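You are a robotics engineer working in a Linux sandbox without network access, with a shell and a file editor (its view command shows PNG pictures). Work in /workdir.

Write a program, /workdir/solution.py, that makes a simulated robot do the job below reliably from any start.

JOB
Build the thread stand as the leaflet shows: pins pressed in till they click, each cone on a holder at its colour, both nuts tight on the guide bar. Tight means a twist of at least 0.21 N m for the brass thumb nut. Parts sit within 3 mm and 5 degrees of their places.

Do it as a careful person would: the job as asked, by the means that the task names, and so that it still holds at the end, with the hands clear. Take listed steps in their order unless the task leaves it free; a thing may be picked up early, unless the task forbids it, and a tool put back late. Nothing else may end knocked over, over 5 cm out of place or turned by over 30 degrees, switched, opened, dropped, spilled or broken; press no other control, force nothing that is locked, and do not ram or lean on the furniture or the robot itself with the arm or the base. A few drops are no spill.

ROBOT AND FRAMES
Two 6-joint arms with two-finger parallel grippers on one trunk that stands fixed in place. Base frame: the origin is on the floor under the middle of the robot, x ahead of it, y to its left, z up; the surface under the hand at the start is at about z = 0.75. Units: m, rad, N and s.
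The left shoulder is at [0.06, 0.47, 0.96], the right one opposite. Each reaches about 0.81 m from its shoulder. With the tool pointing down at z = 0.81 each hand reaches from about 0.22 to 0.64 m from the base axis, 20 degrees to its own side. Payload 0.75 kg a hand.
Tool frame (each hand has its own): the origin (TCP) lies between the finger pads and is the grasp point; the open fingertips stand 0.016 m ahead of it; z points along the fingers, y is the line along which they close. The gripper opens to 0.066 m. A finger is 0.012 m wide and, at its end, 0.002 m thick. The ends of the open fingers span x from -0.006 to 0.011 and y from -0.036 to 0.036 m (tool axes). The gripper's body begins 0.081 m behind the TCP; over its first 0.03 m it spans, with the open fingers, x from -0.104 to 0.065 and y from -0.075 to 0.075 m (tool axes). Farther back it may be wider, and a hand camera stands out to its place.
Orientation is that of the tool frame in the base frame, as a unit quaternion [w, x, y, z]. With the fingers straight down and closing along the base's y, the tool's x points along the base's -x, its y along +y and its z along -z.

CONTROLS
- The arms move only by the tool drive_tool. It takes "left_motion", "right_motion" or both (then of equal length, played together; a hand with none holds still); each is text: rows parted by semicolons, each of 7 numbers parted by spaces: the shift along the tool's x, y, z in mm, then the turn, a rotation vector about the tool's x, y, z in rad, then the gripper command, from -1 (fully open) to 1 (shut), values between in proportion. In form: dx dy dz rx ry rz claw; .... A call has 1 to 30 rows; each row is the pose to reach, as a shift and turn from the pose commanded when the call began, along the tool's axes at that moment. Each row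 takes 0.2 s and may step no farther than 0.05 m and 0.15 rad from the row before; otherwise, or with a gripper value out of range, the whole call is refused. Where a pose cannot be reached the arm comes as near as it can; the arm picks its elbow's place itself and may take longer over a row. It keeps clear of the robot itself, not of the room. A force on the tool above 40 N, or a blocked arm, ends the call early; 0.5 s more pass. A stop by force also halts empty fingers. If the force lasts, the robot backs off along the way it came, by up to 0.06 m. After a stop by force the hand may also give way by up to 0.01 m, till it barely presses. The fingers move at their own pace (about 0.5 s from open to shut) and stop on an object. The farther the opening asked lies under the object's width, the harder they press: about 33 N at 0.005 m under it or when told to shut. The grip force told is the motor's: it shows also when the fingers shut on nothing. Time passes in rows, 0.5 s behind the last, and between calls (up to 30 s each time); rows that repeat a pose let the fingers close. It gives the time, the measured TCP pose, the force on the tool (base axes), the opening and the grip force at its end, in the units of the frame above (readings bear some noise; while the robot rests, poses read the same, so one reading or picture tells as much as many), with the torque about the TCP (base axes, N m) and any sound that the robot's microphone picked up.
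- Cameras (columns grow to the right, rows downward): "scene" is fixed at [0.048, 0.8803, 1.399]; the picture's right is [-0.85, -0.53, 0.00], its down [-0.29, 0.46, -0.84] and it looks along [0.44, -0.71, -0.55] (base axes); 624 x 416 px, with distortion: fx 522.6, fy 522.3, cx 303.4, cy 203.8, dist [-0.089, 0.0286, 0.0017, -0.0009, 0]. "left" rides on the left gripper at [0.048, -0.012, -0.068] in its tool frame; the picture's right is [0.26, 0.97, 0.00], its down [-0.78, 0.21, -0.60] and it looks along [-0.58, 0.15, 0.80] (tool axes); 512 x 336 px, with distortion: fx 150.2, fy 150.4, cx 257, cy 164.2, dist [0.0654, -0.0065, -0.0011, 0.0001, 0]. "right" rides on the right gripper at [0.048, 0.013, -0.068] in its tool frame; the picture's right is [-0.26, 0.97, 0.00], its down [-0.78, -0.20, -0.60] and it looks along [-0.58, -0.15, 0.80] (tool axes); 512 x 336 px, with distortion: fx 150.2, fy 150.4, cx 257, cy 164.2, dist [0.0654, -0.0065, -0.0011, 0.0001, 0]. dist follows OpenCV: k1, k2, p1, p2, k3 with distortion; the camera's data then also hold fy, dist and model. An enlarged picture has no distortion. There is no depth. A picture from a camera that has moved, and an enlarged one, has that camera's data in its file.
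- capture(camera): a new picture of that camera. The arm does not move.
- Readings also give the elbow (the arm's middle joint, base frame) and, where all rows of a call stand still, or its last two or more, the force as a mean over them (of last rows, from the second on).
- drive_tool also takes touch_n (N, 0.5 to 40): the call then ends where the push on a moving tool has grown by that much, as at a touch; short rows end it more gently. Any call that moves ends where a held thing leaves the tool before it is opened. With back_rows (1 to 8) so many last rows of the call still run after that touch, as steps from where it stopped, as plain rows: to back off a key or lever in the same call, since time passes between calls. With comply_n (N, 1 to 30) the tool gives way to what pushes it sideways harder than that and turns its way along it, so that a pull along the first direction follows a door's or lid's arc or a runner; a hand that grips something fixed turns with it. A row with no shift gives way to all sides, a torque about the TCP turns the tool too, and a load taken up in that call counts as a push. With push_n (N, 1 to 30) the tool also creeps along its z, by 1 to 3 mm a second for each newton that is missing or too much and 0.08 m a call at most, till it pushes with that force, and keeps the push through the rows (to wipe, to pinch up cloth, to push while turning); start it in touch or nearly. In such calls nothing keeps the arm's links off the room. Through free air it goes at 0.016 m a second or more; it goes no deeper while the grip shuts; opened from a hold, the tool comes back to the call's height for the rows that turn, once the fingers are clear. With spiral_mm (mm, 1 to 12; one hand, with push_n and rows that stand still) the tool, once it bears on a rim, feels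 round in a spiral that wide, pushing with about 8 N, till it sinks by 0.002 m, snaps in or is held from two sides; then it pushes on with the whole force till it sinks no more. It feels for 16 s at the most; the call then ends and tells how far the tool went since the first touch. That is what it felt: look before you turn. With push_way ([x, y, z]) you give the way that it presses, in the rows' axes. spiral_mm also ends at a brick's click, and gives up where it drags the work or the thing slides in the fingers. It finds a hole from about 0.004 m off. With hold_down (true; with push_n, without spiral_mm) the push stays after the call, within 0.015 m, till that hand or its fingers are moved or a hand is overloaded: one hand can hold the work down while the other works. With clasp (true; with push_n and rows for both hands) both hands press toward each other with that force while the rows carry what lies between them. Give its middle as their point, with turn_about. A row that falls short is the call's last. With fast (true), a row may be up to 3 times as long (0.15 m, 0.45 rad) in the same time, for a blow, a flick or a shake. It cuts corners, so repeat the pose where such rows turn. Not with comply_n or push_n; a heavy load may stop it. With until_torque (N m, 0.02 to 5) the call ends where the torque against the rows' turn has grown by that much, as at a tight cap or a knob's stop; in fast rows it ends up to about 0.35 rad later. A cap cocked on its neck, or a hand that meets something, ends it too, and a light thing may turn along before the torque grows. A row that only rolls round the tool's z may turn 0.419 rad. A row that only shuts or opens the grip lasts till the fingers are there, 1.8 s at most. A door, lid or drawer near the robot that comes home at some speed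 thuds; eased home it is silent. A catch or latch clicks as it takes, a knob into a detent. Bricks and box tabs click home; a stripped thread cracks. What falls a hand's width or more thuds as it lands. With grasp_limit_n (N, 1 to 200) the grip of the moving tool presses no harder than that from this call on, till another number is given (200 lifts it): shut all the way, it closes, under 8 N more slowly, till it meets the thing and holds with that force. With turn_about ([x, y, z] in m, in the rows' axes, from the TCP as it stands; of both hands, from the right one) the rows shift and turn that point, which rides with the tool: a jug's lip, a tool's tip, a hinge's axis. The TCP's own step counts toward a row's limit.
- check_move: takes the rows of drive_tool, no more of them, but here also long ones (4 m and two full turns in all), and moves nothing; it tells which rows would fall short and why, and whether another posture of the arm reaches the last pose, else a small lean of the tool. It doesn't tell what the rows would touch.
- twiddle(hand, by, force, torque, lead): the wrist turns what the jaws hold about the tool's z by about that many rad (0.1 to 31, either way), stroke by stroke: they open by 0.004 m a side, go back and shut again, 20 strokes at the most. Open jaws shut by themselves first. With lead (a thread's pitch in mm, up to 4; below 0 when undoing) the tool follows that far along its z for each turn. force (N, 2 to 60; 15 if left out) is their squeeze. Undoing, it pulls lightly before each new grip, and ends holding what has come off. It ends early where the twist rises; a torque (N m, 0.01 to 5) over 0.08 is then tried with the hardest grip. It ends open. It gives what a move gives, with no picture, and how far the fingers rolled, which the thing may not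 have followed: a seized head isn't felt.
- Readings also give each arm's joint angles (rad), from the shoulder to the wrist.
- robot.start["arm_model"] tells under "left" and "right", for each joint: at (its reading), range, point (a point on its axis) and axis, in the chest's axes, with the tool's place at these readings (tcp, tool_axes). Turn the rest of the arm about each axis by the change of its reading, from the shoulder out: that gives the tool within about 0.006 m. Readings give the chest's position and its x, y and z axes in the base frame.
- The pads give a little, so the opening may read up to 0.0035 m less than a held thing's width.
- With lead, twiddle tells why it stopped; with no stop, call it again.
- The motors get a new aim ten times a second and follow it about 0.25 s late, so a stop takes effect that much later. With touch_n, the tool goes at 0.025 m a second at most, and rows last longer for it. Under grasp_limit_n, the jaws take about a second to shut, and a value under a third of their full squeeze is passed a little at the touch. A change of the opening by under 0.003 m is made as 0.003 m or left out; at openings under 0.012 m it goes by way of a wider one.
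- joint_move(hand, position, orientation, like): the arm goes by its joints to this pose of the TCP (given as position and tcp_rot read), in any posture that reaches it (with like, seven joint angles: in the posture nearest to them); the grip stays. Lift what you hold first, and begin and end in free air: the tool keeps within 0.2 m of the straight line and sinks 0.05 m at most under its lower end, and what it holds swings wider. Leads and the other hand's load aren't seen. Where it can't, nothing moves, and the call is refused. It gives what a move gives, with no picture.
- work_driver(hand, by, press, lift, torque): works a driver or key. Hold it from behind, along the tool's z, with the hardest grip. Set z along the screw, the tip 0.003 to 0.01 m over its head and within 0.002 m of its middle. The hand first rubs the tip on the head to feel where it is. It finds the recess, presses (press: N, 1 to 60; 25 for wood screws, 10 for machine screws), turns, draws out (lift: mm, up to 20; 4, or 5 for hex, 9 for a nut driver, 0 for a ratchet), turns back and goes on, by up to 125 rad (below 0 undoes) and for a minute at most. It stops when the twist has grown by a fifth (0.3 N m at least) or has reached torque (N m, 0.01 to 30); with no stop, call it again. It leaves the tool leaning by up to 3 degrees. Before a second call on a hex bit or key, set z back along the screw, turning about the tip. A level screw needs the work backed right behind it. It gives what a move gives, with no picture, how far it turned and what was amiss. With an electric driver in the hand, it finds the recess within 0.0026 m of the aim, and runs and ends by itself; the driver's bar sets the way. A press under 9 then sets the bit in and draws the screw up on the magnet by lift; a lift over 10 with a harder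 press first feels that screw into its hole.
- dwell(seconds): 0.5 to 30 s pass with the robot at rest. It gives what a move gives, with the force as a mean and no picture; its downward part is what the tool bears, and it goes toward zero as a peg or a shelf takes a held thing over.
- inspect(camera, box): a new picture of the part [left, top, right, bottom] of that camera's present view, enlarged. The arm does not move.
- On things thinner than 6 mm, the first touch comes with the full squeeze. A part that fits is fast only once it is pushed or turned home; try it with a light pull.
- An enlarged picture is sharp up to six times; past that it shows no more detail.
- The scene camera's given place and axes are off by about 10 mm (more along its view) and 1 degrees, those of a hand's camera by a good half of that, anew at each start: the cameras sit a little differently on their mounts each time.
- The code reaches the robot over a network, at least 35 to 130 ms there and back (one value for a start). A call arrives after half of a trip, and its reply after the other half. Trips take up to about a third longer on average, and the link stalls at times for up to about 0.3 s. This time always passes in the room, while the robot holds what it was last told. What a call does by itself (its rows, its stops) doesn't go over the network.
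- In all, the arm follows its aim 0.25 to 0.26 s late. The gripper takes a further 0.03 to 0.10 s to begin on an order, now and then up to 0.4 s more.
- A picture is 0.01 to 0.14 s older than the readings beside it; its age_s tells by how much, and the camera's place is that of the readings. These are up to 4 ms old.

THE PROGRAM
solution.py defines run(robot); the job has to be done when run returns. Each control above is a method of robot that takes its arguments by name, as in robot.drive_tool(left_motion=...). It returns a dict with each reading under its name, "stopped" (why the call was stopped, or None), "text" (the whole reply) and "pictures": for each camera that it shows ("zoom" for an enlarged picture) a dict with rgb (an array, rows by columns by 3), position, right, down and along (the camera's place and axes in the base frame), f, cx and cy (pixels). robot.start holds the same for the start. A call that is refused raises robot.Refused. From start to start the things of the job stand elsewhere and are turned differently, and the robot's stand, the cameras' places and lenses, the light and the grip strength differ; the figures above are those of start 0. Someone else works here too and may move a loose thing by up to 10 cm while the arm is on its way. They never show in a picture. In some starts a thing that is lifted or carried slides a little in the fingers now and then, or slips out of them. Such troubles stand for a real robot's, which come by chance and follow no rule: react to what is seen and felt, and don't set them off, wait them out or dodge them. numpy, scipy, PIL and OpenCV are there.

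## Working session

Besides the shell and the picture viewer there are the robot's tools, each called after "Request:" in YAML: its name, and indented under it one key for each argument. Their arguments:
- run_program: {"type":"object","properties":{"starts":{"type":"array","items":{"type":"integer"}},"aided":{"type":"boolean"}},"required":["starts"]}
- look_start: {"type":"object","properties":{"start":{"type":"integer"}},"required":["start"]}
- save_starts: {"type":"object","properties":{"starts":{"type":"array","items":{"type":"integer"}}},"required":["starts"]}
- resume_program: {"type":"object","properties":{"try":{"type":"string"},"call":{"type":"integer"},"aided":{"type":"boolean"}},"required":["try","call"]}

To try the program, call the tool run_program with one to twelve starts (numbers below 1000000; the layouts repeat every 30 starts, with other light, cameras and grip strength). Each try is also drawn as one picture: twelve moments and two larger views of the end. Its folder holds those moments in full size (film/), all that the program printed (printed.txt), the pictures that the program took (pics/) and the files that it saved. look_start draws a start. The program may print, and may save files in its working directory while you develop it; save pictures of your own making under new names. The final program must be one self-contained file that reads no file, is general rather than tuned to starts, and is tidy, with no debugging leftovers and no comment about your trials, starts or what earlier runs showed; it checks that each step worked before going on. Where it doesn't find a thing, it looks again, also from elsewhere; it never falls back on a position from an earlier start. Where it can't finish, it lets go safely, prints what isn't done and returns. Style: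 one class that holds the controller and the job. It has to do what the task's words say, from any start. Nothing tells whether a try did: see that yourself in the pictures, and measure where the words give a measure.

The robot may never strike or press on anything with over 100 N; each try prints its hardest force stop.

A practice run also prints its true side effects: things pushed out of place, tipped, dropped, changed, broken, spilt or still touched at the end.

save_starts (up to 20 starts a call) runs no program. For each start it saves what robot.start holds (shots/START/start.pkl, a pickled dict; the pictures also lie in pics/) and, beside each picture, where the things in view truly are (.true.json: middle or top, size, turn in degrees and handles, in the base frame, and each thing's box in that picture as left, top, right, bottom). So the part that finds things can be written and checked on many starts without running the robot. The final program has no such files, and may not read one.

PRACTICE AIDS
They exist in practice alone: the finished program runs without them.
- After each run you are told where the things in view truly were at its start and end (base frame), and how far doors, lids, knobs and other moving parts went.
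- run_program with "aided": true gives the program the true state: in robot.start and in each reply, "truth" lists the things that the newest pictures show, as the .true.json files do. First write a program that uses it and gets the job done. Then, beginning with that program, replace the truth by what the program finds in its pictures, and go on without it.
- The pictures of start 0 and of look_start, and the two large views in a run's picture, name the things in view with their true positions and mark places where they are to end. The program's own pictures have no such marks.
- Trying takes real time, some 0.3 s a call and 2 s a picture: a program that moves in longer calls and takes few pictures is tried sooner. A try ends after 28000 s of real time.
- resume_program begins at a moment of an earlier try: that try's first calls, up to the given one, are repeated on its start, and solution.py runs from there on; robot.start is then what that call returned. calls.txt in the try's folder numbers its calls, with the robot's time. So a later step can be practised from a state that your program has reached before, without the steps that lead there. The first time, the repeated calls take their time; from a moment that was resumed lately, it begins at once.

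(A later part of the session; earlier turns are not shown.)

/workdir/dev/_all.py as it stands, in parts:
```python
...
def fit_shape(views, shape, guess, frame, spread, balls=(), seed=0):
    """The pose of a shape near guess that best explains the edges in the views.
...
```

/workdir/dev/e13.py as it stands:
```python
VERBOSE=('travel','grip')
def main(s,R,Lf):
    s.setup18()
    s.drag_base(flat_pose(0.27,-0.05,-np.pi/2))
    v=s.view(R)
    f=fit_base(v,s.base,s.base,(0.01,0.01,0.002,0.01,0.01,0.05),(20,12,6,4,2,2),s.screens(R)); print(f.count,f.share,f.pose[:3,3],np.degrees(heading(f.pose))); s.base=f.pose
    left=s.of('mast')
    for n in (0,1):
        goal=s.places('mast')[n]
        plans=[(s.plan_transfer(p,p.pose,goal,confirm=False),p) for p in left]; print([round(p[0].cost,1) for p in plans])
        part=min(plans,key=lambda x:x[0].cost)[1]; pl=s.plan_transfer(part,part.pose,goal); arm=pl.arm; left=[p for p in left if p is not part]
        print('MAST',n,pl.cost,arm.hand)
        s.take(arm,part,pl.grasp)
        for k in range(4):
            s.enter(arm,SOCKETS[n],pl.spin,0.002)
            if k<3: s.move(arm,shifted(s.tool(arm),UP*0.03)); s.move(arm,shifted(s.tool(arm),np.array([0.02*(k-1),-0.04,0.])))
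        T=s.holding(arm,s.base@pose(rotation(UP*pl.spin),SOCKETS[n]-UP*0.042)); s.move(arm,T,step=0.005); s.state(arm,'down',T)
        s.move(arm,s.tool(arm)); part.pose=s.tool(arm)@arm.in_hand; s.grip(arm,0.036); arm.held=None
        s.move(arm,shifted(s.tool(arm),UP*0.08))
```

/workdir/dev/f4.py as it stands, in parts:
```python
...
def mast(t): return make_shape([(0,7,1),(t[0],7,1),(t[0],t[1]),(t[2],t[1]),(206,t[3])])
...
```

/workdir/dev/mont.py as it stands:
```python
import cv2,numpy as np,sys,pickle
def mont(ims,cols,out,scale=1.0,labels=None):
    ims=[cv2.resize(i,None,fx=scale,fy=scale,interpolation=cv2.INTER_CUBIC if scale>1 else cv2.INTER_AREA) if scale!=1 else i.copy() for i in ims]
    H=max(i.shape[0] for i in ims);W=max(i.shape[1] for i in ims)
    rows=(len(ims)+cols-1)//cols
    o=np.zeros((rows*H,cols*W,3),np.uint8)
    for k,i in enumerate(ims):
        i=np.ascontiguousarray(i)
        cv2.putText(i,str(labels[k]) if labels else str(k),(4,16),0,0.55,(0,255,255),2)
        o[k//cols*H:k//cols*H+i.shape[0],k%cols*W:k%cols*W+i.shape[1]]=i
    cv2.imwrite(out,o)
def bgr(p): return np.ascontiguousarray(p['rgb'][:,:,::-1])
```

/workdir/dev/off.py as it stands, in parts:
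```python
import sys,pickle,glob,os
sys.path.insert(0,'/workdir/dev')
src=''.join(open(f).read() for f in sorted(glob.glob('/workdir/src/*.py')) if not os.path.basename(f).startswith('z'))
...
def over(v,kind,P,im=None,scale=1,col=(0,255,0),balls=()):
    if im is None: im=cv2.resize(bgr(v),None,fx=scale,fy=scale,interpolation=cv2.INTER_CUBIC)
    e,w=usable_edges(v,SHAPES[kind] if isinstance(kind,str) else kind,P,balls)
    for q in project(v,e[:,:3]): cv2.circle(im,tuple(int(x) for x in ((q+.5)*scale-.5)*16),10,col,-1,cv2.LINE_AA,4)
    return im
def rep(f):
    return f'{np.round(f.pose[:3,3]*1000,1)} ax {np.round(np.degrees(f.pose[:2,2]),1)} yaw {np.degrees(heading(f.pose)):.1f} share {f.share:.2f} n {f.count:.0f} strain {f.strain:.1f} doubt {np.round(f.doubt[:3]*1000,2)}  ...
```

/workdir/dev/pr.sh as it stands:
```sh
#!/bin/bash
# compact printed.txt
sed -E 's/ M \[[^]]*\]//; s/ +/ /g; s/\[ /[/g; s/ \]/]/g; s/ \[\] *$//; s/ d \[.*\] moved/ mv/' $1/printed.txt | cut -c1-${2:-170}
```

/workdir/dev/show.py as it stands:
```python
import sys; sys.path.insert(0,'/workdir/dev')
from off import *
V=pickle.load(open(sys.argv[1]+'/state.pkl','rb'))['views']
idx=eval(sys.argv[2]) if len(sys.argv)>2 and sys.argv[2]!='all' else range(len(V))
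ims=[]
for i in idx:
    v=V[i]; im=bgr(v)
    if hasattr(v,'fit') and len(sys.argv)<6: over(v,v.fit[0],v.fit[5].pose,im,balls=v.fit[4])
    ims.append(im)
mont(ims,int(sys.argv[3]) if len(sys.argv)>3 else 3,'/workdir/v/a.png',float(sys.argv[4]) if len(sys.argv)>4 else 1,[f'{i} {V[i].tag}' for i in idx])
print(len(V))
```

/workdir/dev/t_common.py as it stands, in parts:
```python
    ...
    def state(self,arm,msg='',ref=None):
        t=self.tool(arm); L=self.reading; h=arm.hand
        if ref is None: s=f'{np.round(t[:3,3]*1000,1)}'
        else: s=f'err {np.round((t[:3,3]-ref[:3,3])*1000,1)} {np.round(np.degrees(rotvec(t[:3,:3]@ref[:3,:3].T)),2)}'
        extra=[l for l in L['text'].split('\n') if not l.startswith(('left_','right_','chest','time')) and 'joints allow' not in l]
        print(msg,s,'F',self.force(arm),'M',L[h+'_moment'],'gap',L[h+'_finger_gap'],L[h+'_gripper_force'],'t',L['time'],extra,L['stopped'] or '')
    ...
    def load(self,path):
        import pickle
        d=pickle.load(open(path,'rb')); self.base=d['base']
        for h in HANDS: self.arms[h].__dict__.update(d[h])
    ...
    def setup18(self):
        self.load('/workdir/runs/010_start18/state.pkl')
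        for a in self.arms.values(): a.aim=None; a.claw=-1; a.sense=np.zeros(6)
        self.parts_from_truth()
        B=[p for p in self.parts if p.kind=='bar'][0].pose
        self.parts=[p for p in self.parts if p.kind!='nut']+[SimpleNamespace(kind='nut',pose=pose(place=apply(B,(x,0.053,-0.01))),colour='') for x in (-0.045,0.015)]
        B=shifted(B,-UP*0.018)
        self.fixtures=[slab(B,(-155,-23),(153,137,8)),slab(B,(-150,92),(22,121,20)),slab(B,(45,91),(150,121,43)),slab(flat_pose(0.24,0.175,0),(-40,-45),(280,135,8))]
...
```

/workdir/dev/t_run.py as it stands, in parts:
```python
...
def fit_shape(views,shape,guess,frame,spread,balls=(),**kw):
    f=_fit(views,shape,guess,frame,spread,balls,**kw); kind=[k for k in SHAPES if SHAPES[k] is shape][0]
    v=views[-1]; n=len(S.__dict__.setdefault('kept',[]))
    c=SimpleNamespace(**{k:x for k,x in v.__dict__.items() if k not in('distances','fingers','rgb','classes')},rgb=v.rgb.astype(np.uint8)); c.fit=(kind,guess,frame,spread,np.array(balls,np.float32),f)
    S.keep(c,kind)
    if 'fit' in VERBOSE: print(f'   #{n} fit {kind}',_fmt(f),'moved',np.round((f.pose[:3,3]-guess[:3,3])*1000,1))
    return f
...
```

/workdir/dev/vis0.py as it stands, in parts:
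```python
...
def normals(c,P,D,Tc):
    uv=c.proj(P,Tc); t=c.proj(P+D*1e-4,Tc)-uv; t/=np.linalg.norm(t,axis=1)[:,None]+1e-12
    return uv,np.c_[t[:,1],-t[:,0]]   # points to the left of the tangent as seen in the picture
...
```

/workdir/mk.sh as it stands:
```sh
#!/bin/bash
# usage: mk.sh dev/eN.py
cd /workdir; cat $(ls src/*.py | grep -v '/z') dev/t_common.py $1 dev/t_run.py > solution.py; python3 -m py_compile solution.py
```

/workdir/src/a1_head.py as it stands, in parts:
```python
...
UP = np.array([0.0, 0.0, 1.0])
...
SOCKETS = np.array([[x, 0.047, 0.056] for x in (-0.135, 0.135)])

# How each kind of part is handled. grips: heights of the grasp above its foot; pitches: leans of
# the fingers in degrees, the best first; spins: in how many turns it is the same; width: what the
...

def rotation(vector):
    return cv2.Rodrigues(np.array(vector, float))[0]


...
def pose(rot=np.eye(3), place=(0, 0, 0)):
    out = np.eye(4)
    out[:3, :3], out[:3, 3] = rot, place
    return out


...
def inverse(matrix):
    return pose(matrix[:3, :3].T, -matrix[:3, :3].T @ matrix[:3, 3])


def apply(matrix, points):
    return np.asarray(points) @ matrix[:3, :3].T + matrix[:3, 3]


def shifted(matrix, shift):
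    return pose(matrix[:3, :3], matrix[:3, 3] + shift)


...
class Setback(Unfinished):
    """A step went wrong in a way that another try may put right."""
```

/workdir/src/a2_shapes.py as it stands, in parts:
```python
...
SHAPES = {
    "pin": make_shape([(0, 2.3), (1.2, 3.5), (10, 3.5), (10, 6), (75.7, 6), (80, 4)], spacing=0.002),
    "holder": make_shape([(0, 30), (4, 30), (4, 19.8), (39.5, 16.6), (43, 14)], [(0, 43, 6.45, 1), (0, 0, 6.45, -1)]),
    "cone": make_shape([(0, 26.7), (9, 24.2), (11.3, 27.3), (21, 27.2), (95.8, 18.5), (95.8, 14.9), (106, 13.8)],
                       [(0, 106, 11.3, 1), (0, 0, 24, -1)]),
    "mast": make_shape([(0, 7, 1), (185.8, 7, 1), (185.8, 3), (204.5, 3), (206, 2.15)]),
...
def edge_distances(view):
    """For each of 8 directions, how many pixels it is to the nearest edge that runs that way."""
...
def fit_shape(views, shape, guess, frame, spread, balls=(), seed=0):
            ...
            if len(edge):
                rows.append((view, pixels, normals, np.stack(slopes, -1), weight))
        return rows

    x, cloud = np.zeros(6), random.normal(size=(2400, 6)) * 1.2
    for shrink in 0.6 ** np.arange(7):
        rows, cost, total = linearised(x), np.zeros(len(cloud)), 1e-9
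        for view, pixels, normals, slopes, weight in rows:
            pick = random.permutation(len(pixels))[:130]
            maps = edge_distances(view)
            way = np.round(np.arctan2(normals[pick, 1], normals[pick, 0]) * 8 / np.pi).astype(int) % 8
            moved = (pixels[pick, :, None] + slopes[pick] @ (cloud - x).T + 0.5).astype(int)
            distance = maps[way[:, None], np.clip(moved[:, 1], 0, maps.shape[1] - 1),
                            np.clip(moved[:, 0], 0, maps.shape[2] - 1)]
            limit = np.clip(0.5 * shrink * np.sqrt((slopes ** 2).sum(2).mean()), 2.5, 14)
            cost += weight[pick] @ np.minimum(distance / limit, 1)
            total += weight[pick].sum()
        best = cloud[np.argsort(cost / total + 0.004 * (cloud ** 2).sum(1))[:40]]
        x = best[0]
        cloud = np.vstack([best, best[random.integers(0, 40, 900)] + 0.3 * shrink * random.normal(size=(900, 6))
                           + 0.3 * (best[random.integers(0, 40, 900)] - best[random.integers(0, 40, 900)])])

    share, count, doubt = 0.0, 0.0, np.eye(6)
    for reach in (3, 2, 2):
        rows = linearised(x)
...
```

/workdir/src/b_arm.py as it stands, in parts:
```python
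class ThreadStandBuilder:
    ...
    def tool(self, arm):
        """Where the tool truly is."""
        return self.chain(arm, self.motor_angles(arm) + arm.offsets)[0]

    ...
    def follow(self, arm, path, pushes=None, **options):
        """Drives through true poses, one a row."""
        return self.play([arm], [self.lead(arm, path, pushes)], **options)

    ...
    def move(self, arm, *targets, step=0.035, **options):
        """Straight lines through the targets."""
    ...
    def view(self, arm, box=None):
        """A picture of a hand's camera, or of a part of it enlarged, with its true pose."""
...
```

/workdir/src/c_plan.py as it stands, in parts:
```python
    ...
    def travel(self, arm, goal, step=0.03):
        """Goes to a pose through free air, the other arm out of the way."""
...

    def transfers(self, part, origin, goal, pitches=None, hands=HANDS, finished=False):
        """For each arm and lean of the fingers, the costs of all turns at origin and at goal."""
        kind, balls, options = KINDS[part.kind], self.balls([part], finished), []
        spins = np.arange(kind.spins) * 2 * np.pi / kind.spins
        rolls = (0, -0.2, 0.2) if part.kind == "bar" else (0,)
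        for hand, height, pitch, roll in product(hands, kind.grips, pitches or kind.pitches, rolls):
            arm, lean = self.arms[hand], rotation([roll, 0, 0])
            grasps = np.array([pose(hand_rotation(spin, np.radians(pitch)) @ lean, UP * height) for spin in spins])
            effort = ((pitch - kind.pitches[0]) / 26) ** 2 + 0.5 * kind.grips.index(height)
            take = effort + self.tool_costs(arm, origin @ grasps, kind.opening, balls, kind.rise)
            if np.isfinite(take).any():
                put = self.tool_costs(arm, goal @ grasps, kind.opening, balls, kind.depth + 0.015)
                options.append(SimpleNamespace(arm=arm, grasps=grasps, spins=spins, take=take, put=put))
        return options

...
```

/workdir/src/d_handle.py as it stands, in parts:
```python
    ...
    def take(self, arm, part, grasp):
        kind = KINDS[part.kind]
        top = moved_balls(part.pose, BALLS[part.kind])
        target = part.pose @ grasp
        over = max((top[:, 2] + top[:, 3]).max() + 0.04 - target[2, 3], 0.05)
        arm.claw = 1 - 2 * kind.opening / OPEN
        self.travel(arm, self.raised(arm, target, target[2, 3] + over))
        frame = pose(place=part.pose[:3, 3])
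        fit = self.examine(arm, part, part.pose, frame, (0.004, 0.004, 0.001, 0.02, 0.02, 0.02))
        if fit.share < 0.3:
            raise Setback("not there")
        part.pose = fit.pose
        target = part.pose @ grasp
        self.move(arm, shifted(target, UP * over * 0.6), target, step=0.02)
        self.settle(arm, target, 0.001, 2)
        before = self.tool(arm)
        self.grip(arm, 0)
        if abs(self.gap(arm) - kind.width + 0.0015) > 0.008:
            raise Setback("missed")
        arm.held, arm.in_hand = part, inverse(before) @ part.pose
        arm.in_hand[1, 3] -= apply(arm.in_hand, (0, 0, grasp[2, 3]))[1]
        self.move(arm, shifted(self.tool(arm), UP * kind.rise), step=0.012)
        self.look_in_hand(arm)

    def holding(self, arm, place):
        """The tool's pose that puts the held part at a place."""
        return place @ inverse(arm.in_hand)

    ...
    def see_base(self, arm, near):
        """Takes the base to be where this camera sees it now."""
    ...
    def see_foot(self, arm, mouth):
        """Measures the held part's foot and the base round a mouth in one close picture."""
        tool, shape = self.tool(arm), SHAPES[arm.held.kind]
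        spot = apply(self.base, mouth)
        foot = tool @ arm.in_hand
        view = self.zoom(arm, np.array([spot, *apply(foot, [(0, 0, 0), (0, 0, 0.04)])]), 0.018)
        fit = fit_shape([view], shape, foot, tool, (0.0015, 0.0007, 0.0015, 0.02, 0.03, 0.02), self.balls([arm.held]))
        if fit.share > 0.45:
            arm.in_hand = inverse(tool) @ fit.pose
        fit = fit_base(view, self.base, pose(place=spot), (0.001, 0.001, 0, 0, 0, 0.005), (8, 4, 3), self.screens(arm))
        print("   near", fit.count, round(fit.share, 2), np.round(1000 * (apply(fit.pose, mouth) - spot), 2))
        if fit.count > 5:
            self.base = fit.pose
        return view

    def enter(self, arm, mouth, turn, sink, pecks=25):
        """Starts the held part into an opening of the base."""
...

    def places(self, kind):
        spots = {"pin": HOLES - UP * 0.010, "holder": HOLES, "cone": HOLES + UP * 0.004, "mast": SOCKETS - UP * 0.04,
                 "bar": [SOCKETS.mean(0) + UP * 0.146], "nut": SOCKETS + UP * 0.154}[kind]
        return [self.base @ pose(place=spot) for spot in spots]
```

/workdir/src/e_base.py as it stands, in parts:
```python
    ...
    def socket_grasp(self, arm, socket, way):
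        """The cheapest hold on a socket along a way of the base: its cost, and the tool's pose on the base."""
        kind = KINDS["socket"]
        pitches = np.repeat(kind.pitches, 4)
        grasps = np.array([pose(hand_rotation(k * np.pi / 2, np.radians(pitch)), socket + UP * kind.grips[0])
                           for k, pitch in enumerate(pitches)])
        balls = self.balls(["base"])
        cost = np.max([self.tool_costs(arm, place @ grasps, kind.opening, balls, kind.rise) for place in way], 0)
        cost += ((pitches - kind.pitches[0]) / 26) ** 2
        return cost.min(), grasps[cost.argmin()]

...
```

```bash
cd /workdir && python3 - <<'E'
s=open('src/a1_head.py').read()
old=s[s.index("# How each kind of part"):s.index("def rotation(")]
new='''# How each kind of part is handled. holds: heights of the grasp above its foot in mm, each with a lean
# of the fingers in degrees, the best first; spins: in how many turns it is the same; width: what the
# fingers hold; rise: the lift that frees it; depth: how far it slides into its place.
KINDS = {name: SimpleNamespace(**dict(zip("holds spins width opening rise depth".split(), row)))
         for name, *row in (
    ("pin", [(64, 20), (64, 10), (64, 30), (60, 38), (55, 46), (48, 55)], 24, 0.012, 0.032, 0.04, 0.010),
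    ("holder", [(34, lean) for lean in (5, -5, 15, 25, 35, 45)], 24, 0.034, 0.056, 0.03, 0.070),
    ("cone", [(84, lean) for lean in (5, -5, 15, 25, 35, 45, 55)], 24, 0.044, 0.062, 0.03, 0.066),
    ("mast", [(137, 15), (138, 5), (132, 23), (124, 30)], 4, 0.014, 0.036, 0.055, 0.040),
    ("bar", [(12, lean) for lean in (0, 10, 20, 30, 40)], 2, 0.024, 0.036, 0.03, 0.020),
    ("nut", [(21, lean) for lean in (0, 10, 20, 30, 40)], 24, 0.027, 0.046, 0.03, 0.018),
    ("socket", [(-9, lean) for lean in (10, 0, 20, 30, 40, 48)], 4, 0.028, 0.054, 0.04, 0.0))}


'''
s=s.replace(old,new); open('src/a1_head.py','w').write(s)
s=open('src/c_plan.py').read()
s=s.replace("def transfers(self, part, origin, goal, pitches=None,","def transfers(self, part, origin, goal, holds=None,")
s=s.replace("for hand, height, pitch, roll in product(hands, kind.grips, pitches or kind.pitches, rolls):","for hand, (height, pitch), roll in product(hands, holds or kind.holds, rolls):")
s=s.replace("@ lean, UP * height) for spin","@ lean, UP * height / 1000) for spin")
s=s.replace("effort = ((pitch - kind.pitches[0]) / 26) ** 2 + 0.5 * kind.grips.index(height)","effort = ((pitch - kind.holds[0][1]) / 26) ** 2")
open('src/c_plan.py','w').write(s)
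s=open('src/e_base.py').read()
s=s.replace("pitches = np.repeat(kind.pitches, 4)","heights, pitches = np.repeat(kind.holds, 4, 0).T").replace("socket + UP * kind.grips[0])","socket + UP * heights[k] / 1000)").replace("kind.pitches[0]","pitches[0]")
open('src/e_base.py','w').write(s)
s=open('src/d_handle.py').read()
s=s.replace('''        fit = fit_shape([view], shape, foot, tool, (0.0015''','''        views = [self.view(arm), view] if arm.held.kind == "mast" else [view]
        fit = fit_shape(views, shape, foot, tool, (0.0015''')
s=s.replace("    def places(",'''    def enter_mast(self, arm, mouth, turn):
        """Dips one corner of the held mast into a socket, draws it to the walls, and rights the mast."""
        towards = np.sign(apply(inverse(self.base @ pose(place=mouth)), arm.points[1])) * [1, 1, 0]

        def leaning(degrees, short, z):
            rot = rotation(np.cross(UP, towards) * np.radians(degrees))
            foot = mouth + towards * (0.0073 - short / 1000) + UP * z / 1000 - rot @ (towards * 0.007)
            return self.holding(arm, self.base @ pose(rot @ rotation(UP * turn), foot))

        self.travel(arm, leaning(7, 8, 14))
        self.see_base(arm, apply(self.base, mouth))
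        for attempt in range(6):
            self.see_foot(arm, mouth)
            self.move(arm, leaning(7, 10, 6))
            self.follow(arm, [leaning(7, 2.5 + 2 * z, z) for z in (3.5, 3, 2.5, 2)])
            self.see_foot(arm, mouth)
            self.state(arm, "ramp", leaning(7, 6.5, 2))
            drift = leaning(7, 6.5, 2)[:3, 3] - self.tool(arm)[:3, 3]
            path = [leaning(7, 2.5 + 2 * z, z) for z in np.arange(1, -2.6, -0.5)] + [leaning(7, -2.3, z) for z in (-3.5, -4.5, -5.5, -6)]
            self.follow(arm, path)
            self.state(arm, "dipped", path[-1])
            sunk = leaning(7, 0, 0)[2, 3] - self.tool(arm)[2, 3]
            self.see_foot(arm, mouth)
            print("  DIP", attempt, round(sunk * 1000, 1))
            if sunk > 0.004:
                path = [leaning(7 * (1 - t), -2 * (1 - t) + 0.3, -6 - 6 * t) for t in np.linspace(0.1, 1, 10)]
                self.follow(arm, path)
                self.state(arm, "righted", path[-1])
                sunk = leaning(0, 0, 0)[2, 3] - self.tool(arm)[2, 3]
                print("  RIGHTED", round(sunk * 1000, 1))
                if sunk > 0.007:
                    return
            self.move(arm, shifted(self.tool(arm), UP * 0.018))
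        raise Setback("no entry")

    def places(''')
open('src/d_handle.py','w').write(s)
s=open('dev/e13.py').read()
s=s.replace("s.enter(arm,SOCKETS[n],pl.spin,0.002)","s.enter_mast(arm,SOCKETS[n],pl.spin)").replace("UP*0.03","UP*0.035").replace("'travel','grip'","'travel','fit'").replace("0.27,-0.05","0.26,-0.055")
open('dev/e13.py','w').write(s)
E
./mk.sh dev/e13.py
```

```text
(no output)
```

Request:
run_program:
  starts: [18]
  aided: true

```text
start 18: the program ran to its end; ended at 101 s after 94 calls; force stops 0; side effects: ts mast0 is still touched; picture: runs/023_start18/film.png
truly, at the start (base frame, m): thread stand base middle [0.391, -0.046, 0.778], turned -89.0 degrees; cone holder middle [0.24, 0.175, 0.779], turned -90.0 degrees; red thread cone middle [0.347, 0.267, 0.811], turned -46.0 degrees; cone holder middle [0.32, 0.175, 0.779], turned -90.0 degrees; yellow thread cone middle [0.24, 0.265, 0.811], turned -90.0 degrees; cone holder middle [0.4, 0.175, 0.779], turned -90.0 degrees; green thread cone middle [0.516, 0.321, 0.807], turned 74.0 degrees; cone holder middle [0.517, 0.168, 0.779], turned -2.0 degrees; blue thread cone middle [0.244, 0.367, 0.803], turned 16.0 degrees; square mast middle [0.323, -0.5, 0.861], turned -96.0 degrees; square mast middle [0.317, -0.563, 0.861], turned -96.0 degrees; thread guide bar middle [0.224, -0.425, 0.772], turned -96.0 degrees; spool pin middle [0.343, -0.305, 0.8], turned -96.0 degrees; spool pin middle [0.339, -0.349, 0.8], turned -96.0 degrees; spool pin middle [0.334, -0.394, 0.8], turned -96.0 degrees; spool pin middle [0.329, -0.439, 0.8], turned -96.0 degrees
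truly, at the end (base frame, m): thread stand base middle [0.268, -0.052, 0.778], turned -91.0 degrees; cone holder middle [0.24, 0.175, 0.779], turned -90.0 degrees; red thread cone middle [0.347, 0.267, 0.811], turned -46.0 degrees; cone holder middle [0.32, 0.175, 0.779], turned -90.0 degrees; yellow thread cone middle [0.24, 0.265, 0.811], turned -90.0 degrees; cone holder middle [0.4, 0.175, 0.779], turned -90.0 degrees; green thread cone middle [0.516, 0.321, 0.807], turned 74.0 degrees; cone holder middle [0.517, 0.168, 0.779], turned -2.0 degrees; blue thread cone middle [0.244, 0.367, 0.803], turned 16.0 degrees; square mast middle [0.304, 0.062, 0.927], turned 90.0 degrees; square mast middle [0.317, -0.563, 0.861], turned -96.0 degrees; thread guide bar middle [0.224, -0.425, 0.772], turned -96.0 degrees; spool pin middle [0.343, -0.305, 0.8], turned -96.0 degrees; spool pin middle [0.339, -0.349, 0.8], turned -96.0 degrees; spool pin middle [0.334, -0.394, 0.8], turned -96.0 degrees; spool pin middle [0.329, -0.439, 0.8], turned -96.0 degrees
 [325.2  89.7 809.2] ax [-7.7 -7. ] yaw 88.5 sh 0.90 n 125 st 0.4 d [1.  0.1 0.2] [0.2 0.5 0.3] moved [0.5 0.7 0.1]
   near 29 0.83 [0.05 0.15 0.  ]
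ramp err [ 1.9  1.2 -0.2] [ 0.35 -0.12 -0.14] F [ 5.2  8.3 -1.8] M [-0.17, 0.13, 0.06] gap 0.0131 33.0 t 83.1 [] 
dipped err [2.9 0.5 3.3] [ 0.75 -0.39 -0.07] F [-1.2 -5.1  4.9] M [-0.11, -0.23, -0.03] gap 0.0131 33.1 t 86.3 [] 
   #13 fit mast [317.8  84.9 805.5] ax [-7.9 -8.9] yaw 88.5 sh 0.87 n 116 st 1.0 d [0.8 0.1 0.2] [0.1 0.4 0.2] moved [0.  3.6 0.6]
   near 19 0.54 [ 0.16 -0.6   0.  ]
  DIP 3 2.7
   #14 fit mast [317.7  89.5 813.5] ax [ -7.8 -10.5] yaw 89.0 sh 0.73 n 92 st 2.5 d [1.  0.1 0.4] [0.1 0.5 0.3] moved [2.1 7.4 0. ]
   near 14 0.45 [-0.76 -1.49  0.  ]
   #15 fit mast [321.5  81.2 809.5] ax [-6.9 -4.6] yaw 88.5 sh 0.88 n 123 st 1.9 d [0.9 0.1 0.2] [0.1 0.4 0.3] moved [-2.6 -5.1  0.3]
   near 14 0.45 [-1.51  0.04  0.  ]
ramp err [2.3 0.3 1.2] [-2.09  0.77 -0.29] F [ 4.7  9.1 -1.6] M [-0.15, 0.07, 0.06] gap 0.0131 33.0 t 89.7 [] 
dipped err [3.  1.2 3.1] [ 0.59 -0.24 -0.14] F [ 0.6 -0.8  6.2] M [-0.29, 0.01, -0.01] gap 0.0131 32.8 t 92.8 [] 
   #16 fit mast [315.2  82.8 804.8] ax [-7.6 -8.7] yaw 89.1 sh 0.81 n 112 st 1.0 d [0.9 0.1 0.2] [0.1 0.4 0.3] moved [-0.2  3.2  0.2]
   near 15 0.42 [ 0.43 -0.01  0.  ]
  DIP 4 2.9
   #17 fit mast [315.7  87.3 825.1] ax [ -7.9 -10.2] yaw 89.2 sh 0.85 n 114 st 0.8 d [1.  0.2 0.3] [0.2 0.5 0.4] moved [0.4 2.9 0.7]
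   near 26 0.59 [-0.29 -1.26  0.  ]
   #18 fit mast [322.2  84.  808.1] ax [-7.6 -6.7] yaw 89.0 sh 0.85 n 115 st 0.7 d [0.8 0.1 0.2] [0.1 0.4 0.3] moved [-0.3  0.4 -0.7]
   near 15 0.42 [-0.38  0.01  0.  ]
ramp err [ 1.5 -0.4 -1.1] [-0.03 -0.06 -0.01] F [ 5.2  9.2 -1.7] M [-0.16, 0.15, 0.03] gap 0.0131 33.3 t 96.3 [] 
dipped err [2.7 2.4 6.7] [ 0.91 -0.32  0.18] F [1.5 0.2 8.4] M [-0.31, -0.03, 0.01] gap 0.0131 33.6 t 99.5 [] 
   #19 fit mast [314.9  78.6 808.5] ax [-7.8 -7.3] yaw 89.6 sh 0.85 n 118 st 0.8 d [0.9 0.1 0.2] [0.1 0.4 0.3] moved [-0.1 -1.8  0.2]
   near 16 0.52 [ 0.33 -0.01  0.  ]
  DIP 5 -0.7
Traceback (most recent call last):
  File "solution.py", line 1242, in run
    try: main(s,s.arms['right'],s.arms['left'])
         ~~~~^^^^^^^^^^^^^^^^^^^^^^^^^^^^^^^^^^
  File "solution.py", line 1212, in main
    s.enter_mast(arm,SOCKETS[n],pl.spin)
    ~~~~~~~~~~~~^^^^^^^^^^^^^^^^^^^^^^^^
  File "solution.py", line 1067, in enter_mast
    raise Setback("no entry")
<run_path>.Setback: no entry

wall 118.72134232521057 cpu 4.311951989 sim 100.7
```

```bash
cd /workdir && dev/pr.sh runs/023_start18 130 | tail -n +12 | head -50; grep -c . runs/023_start18/printed.txt; grep 'DIP\|RIGHT\|MAST' runs/023_start18/printed.txt
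```

```text
 travel left [0.33 0.42 1.08] [-17. -0. 0.] err [0.1 0.4 -1.3] [0.31 0.19 0.08] F [-0.7 -0.3 -3.6] gap 0.054 0.1 t 31.6
 travel right [0.323 -0.5 1.005] [-96. 23. 0.] err [-0.1 -1.3 0.7] [0.01 0.19 0.07] F [-0.3 1.4 2.3] gap 0.0359 0.1 t 43.0
 #0 fit mast [324.6 -506.1 758.9] ax [-0.2 1.2] yaw -96.5 sh 0.76 n 138 st 2.2 mv [1.6 -6.1 0.9]
 #1 fit mast [322.7 -506.4 813.] ax [0.8 0.6] yaw -97.2 sh 0.84 n 86 st 1.7 mv [-1.5 -1. -0.3]
 travel right [0.31 0.071 0.952] [93. 30. -8.] err [-0.8 -0.4 -1.] [-0.12 0.22 -0.03] F [0.6 1.2 0.7] gap 0.0131 33.4 t 60.3
 base 43 0.8 [-2.6 1. 0.1 0.1 0. 0.]
 #2 fit mast [324.9 86.4 819.4] ax [-7.4 -5.9] yaw 88.3 sh 0.90 n 87 st 1.4 mv [-0.9 -1.2 -0.6]
 near 32 0.82 [-0.27 0.3 0.]
 #3 fit mast [323.2 87.4 808.4] ax [-7.3 -6.2] yaw 88.3 sh 0.89 n 125 st 0.9 mv [0. -1.5 -0.2]
 near 28 0.76 [0.11 -0.1 0.]
ramp err [1.1 0.5 -0.5] [-0.45 0.39 -0.35] F [4.8 8.9 -1.5] gap 0.0131 32.9 t 62.7
dipped err [1.8 2. 7.4] [0.75 -0.62 -0.08] F [-3.8 -5.7 6.8] gap 0.0131 32.5 t 65.9
 #4 fit mast [315.8 78.6 808.3] ax [-7.7 -6.] yaw 88.9 sh 0.89 n 129 st 1.3 mv [-1.4 -4.5 -0.7]
 near 17 0.63 [0.13 -0.36 0.]
 DIP 0 -1.4
 #5 fit mast [317.3 84.1 826.9] ax [-8.2 -7.3] yaw 88.6 sh 0.89 n 121 st 1.7 mv [1.7 4.6 1.]
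 near 34 0.85 [0.17 0.01 0.]
 #6 fit mast [323.9 87.8 808.2] ax [-7.6 -6.5] yaw 87.9 sh 0.89 n 124 st 0.5 mv [-0.1 0.1 -0.1]
 near 32 0.86 [-0.2 0.05 0.]
ramp err [1. 0.6 -0.9] [-0.15 0.15 -0.76] F [4.8 8.8 -1.6] gap 0.0131 32.8 t 69.5
dipped err [2.5 2.2 7.4] [1.16 -0.87 0.19] F [-1.1 -2.1 8.] gap 0.0131 33.3 t 72.7
 #7 fit mast [317.1 82.1 809.1] ax [-8.1 -6.8] yaw 88.8 sh 0.87 n 88 st 1.1 mv [-1.3 -1.9 -0.1]
 near 22 0.69 [-0.25 -0.17 0.]
 DIP 1 -1.4
 #8 fit mast [318.7 83.6 829.3] ax [-8.5 -7.1] yaw 88.8 sh 0.91 n 87 st 0.7 mv [0.7 1.5 1.1]
 near 35 0.8 [0.22 1.05 0.]
 #9 fit mast [324.2 89.2 808.8] ax [-7.5 -6.6] yaw 88.5 sh 0.89 n 125 st 0.7 mv [0. -0.7 -0.9]
 near 28 0.82 [-0.12 -0.86 0.]
ramp err [1.6 1.7 -0.3] [-0.11 0.14 -0.04] F [5.3 9.5 -1.9] gap 0.0131 33.1 t 76.4
dipped err [3. 1.6 7.9] [1.28 -0.45 -0.06] F [0.6 -1. 9.5] gap 0.0131 33.4 t 79.6
 #10 fit mast [317.6 81. 809.5] ax [-8. -6.5] yaw 88.6 sh 0.81 n 81 st 1.0 mv [-0.4 -2.7 -0.2]
 near 20 0.67 [0.2 -0.08 0.]
 DIP 2 -1.9
 #11 fit mast [316. 82. 829.8] ax [-8.2 -7.1] yaw 89.1 sh 0.90 n 87 st 0.5 mv [0.2 1.1 0.4]
 near 37 0.88 [-0.14 -0.05 0.]
 #12 fit mast [325.2 89.7 809.2] ax [-7.7 -7.] yaw 88.5 sh 0.90 n 125 st 0.4 mv [0.5 0.7 0.1]
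 near 29 0.83 [0.05 0.15 0.]
ramp err [1.9 1.2 -0.2] [0.35 -0.12 -0.14] F [5.2 8.3 -1.8] gap 0.0131 33.0 t 83.1
dipped err [2.9 0.5 3.3] [0.75 -0.39 -0.07] F [-1.2 -5.1 4.9] gap 0.0131 33.1 t 86.3
 #13 fit mast [317.8 84.9 805.5] ax [-7.9 -8.9] yaw 88.5 sh 0.87 n 116 st 1.0 mv [0. 3.6 0.6]
 near 19 0.54 [0.16 -0.6 0.]
 DIP 3 2.7
 #14 fit mast [317.7 89.5 813.5] ax [-7.8 -10.5] yaw 89.0 sh 0.73 n 92 st 2.5 mv [2.1 7.4 0.]
 near 14 0.45 [-0.76 -1.49 0.]
 #15 fit mast [321.5 81.2 809.5] ax [-6.9 -4.6] yaw 88.5 sh 0.88 n 123 st 1.9 mv [-2.6 -5.1 0.3]
 near 14 0.45 [-1.51 0.04 0.]
ramp err [2.3 0.3 1.2] [-2.09 0.77 -0.29] F [4.7 9.1 -1.6] gap 0.0131 33.0 t 89.7
dipped err [3. 1.2 3.1] [0.59 -0.24 -0.14] F [0.6 -0.8 6.2] gap 0.0131 32.8 t 92.8
 #16 fit mast [315.2 82.8 804.8] ax [-7.6 -8.7] yaw 89.1 sh 0.81 n 112 st 1.0 mv [-0.2 3.2 0.2]
 near 15 0.42 [0.43 -0.01 0.]
82
MAST 0 0.751661112238335 right
  DIP 0 -1.4
  DIP 1 -1.4
  DIP 2 -1.9
  DIP 3 2.7
  DIP 4 2.9
  DIP 5 -0.7
```

```bash
cd /workdir && python3 dev/show.py runs/023_start18 '[3,4,7,10,12,13,16,18,19]' 3 1
```

```text
20
```

View /workdir/v/a.png

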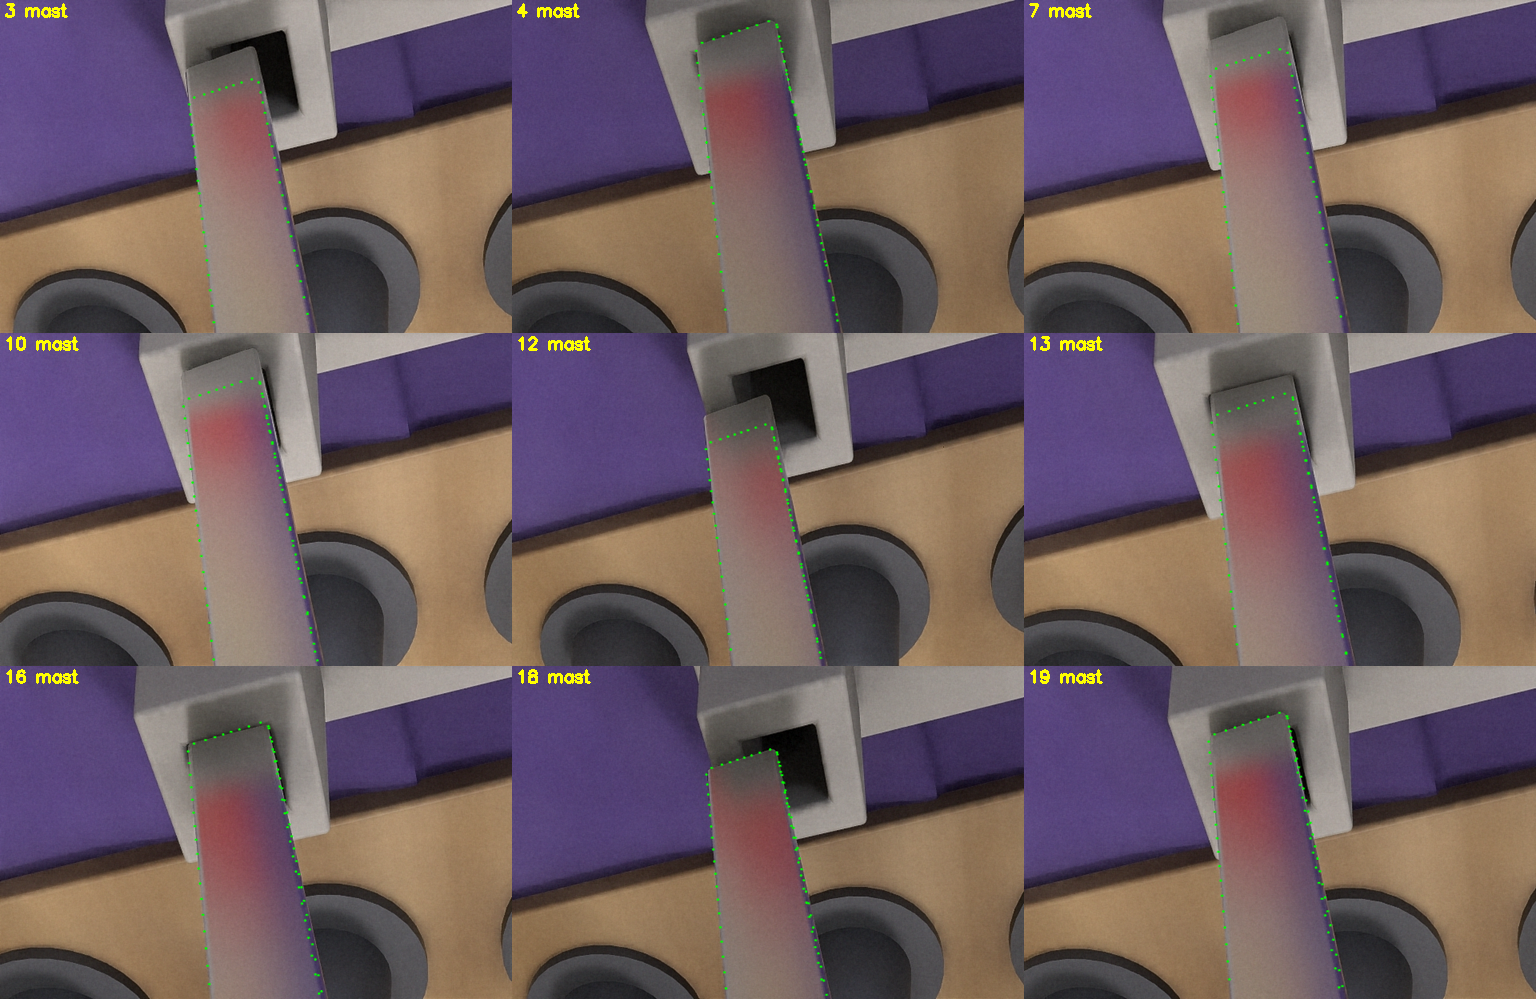

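```bash
cd /workdir && python3 - <<'E'
s=open('src/a2_shapes.py').read()
old=s[s.index("            pick = random.permutation(len(pixels))[:130]"):s.index("            distance = maps[")]
new='''            maps = edge_distances(view)
            way = np.round(np.arctan2(normals[:, 1], normals[:, 0]) * 8 / np.pi).astype(int) % 8
            alike = np.maximum(normals @ normals.T, -normals @ normals.T) > 0.85
            weight = weight / (alike @ weight + 1) ** 0.6
            pick = np.argsort(random.random(len(weight)) / (weight + 1e-9))[:130]
            weight, way = weight * weight.sum() / (weight[pick].sum() + 1e-9), way[pick]
            moved = (pixels[pick, :, None] + slopes[pick] @ (cloud - x).T + 0.5).astype(int)
'''
s=s.replace(old,new); open('src/a2_shapes.py','w').write(s)
s=open('dev/t_run.py').read()
s=s.replace("""    c=SimpleNamespace(**{k:x for k,x in v.__dict__.items() if k not in('distances','fingers','rgb','classes')},rgb=v.rgb.astype(np.uint8)); c.fit""","""    cp=lambda v:SimpleNamespace(**{k:x for k,x in v.__dict__.items() if k not in('distances','fingers','rgb','classes')},rgb=v.rgb.astype(np.uint8)); c=cp(v); c.others=[cp(u) for u in views[:-1]]; c.fit""")
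open('dev/t_run.py','w').write(s)
E
cat > dev/refit.py <<'E'
import sys,time; sys.path.insert(0,'/workdir/dev')
from off import *
V=pickle.load(open(sys.argv[1]+'/state.pkl','rb'))['views']
idx=eval(sys.argv[2]); ims=[]
for i in idx:
    v=V[i]; vs=getattr(v,'others',[])+[v]
    for u in vs: u.rgb=u.rgb.astype(np.float32)
    kind,guess,frame,spread,balls,f0=v.fit; t=time.time()
    f=fit_shape(vs,SHAPES[kind],guess,frame,spread,balls); print(i,rep(f),'%.2fs'%(time.time()-t))
    ims.append(over(v,kind,f.pose,balls=balls))
mont(ims,int(sys.argv[3]),'/workdir/v/a.png',float(sys.argv[4]),[str(i) for i in idx])
E
python3 dev/refit.py runs/023_start18 'range(20)' 5 0.6
```

```text
0 [ 325.3 -502.8  757.9] ax [-0.4  0. ] yaw -97.0 share 0.82 n 147 strain 1.3 doubt [0.12 0.33 0.54] [0.14 0.05 0.4 ] 0.07s
1 [ 324.3 -501.3  812.1] ax [ 0.3 -0.9] yaw -97.1 share 0.97 n 97 strain 1.8 doubt [0.78 0.08 1.02] [0.13 0.35 0.29] 0.05s
2 [323.7  80.5 818.3] ax [-7.2 -4.1] yaw 88.9 share 0.99 n 73 strain 3.0 doubt [1.09 0.12 0.91] [0.12 0.5  0.25] 0.05s
3 [322.1  82.3 807.8] ax [-7.2 -5. ] yaw 89.0 share 0.96 n 69 strain 2.0 doubt [1.08 0.11 0.83] [0.11 0.5  0.23] 0.06s
4 [315.8  78.5 808.4] ax [-7.8 -6.1] yaw 89.1 share 0.89 n 62 strain 1.5 doubt [1.04 0.13 0.7 ] [0.12 0.48 0.29] 0.06s
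5 [316.3  79.3 826.3] ax [-8.3 -6.1] yaw 89.1 share 0.97 n 65 strain 1.0 doubt [1.05 0.13 0.76] [0.13 0.49 0.25] 0.06s
6 [322.8  82.8 807.9] ax [-7.6 -5.2] yaw 88.8 share 0.94 n 67 strain 2.3 doubt [1.13 0.13 0.88] [0.12 0.52 0.24] 0.06s
7 [316.1  77.7 808.3] ax [-7.9 -5.6] yaw 89.3 share 0.90 n 64 strain 2.1 doubt [1.02 0.12 0.7 ] [0.13 0.48 0.26] 0.06s
8 [317.9  78.7 827.6] ax [-8.3 -5.4] yaw 88.9 share 0.96 n 44 strain 1.2 doubt [1.22 0.23 0.95] [0.45 0.57 0.85] 0.05s
9 [323.1  84.1 808.8] ax [-7.5 -5.1] yaw 89.0 share 0.89 n 63 strain 2.2 doubt [1.23 0.12 0.9 ] [0.12 0.58 0.24] 0.06s
10 [316.5  76.6 809.4] ax [-7.9 -5.7] yaw 89.2 share 0.93 n 66 strain 2.5 doubt [1.05 0.15 0.77] [0.15 0.49 0.25] 0.06s
11 [315.1  77.6 828.9] ax [-7.9 -5.8] yaw 89.3 share 0.88 n 60 strain 1.3 doubt [1.12 0.16 0.83] [0.17 0.53 0.31] 0.06s
12 [324.1  84.8 808.7] ax [-7.6 -5.4] yaw 88.7 share 0.90 n 62 strain 1.4 doubt [1.31 0.13 0.95] [0.13 0.62 0.25] 0.05s
13 [317.1  82.4 804.5] ax [-8.  -7.5] yaw 88.4 share 0.79 n 34 strain 1.3 doubt [1.13 0.16 0.86] [0.4  0.54 0.79] 0.05s
14 [317.   88.2 815.4] ax [ -8.1 -10.5] yaw 89.1 share 0.85 n 39 strain 1.8 doubt [1.15 0.16 1.03] [0.31 0.54 0.67] 0.05s
15 [321.8  82.  807.9] ax [-6.7 -5. ] yaw 87.9 share 0.83 n 59 strain 1.4 doubt [1.14 0.15 0.83] [0.14 0.53 0.31] 0.06s
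16 [315.2  82.5 805.4] ax [-7.5 -8.5] yaw 88.0 share 0.72 n 47 strain 1.3 doubt [1.11 0.18 0.83] [0.18 0.53 0.36] 0.06s
17 [315.8  87.5 824.9] ax [ -7.8 -10. ] yaw 89.2 share 0.77 n 51 strain 0.8 doubt [1.2  0.21 0.97] [0.17 0.57 0.38] 0.06s
18 [322.1  83.7 808.6] ax [-7.5 -6.5] yaw 88.9 share 0.70 n 47 strain 0.3 doubt [1.15 0.18 0.99] [0.14 0.54 0.41] 0.05s
19 [315.   78.9 808. ] ax [-8.4 -7.2] yaw 89.1 share 0.84 n 59 strain 1.9 doubt [1.17 0.12 0.93] [0.1  0.54 0.24] 0.06s
```

View /workdir/v/a.png

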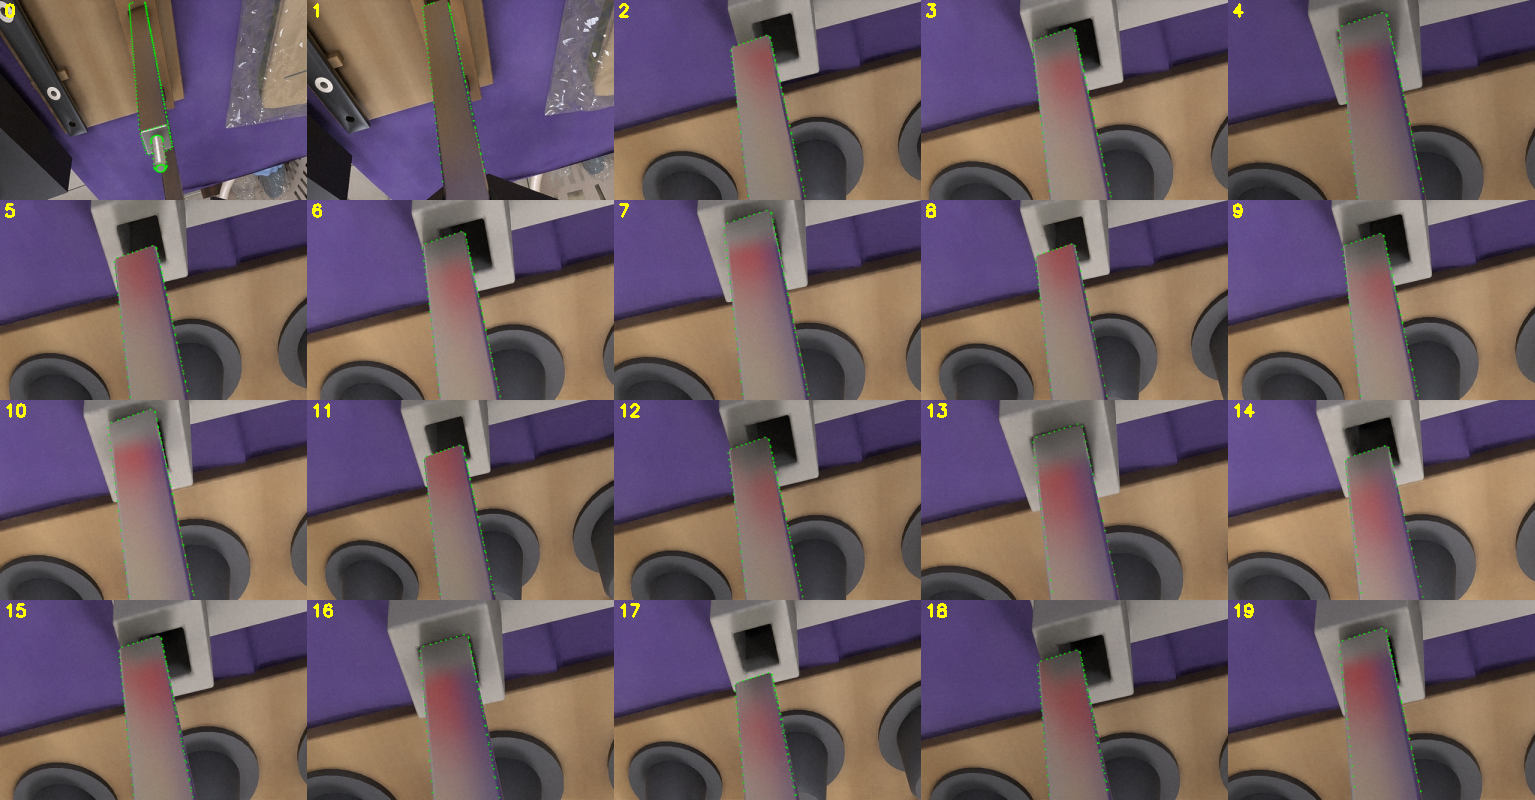

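```bash
cd /workdir && python3 - <<'E'
s=open('src/d_handle.py').read()
s=s.replace("            if sunk > 0.004:\n                path","            if sunk > 0.0012:\n                path")
s=s.replace("(0.004, 0.004, 0.001, 0.02, 0.02, 0.02))","(0.004, 0.004, 0.001, 0.01, 0.01, 0.02))")
open('src/d_handle.py','w').write(s)
E
./mk.sh dev/e13.py
```

```text
(no output)
```

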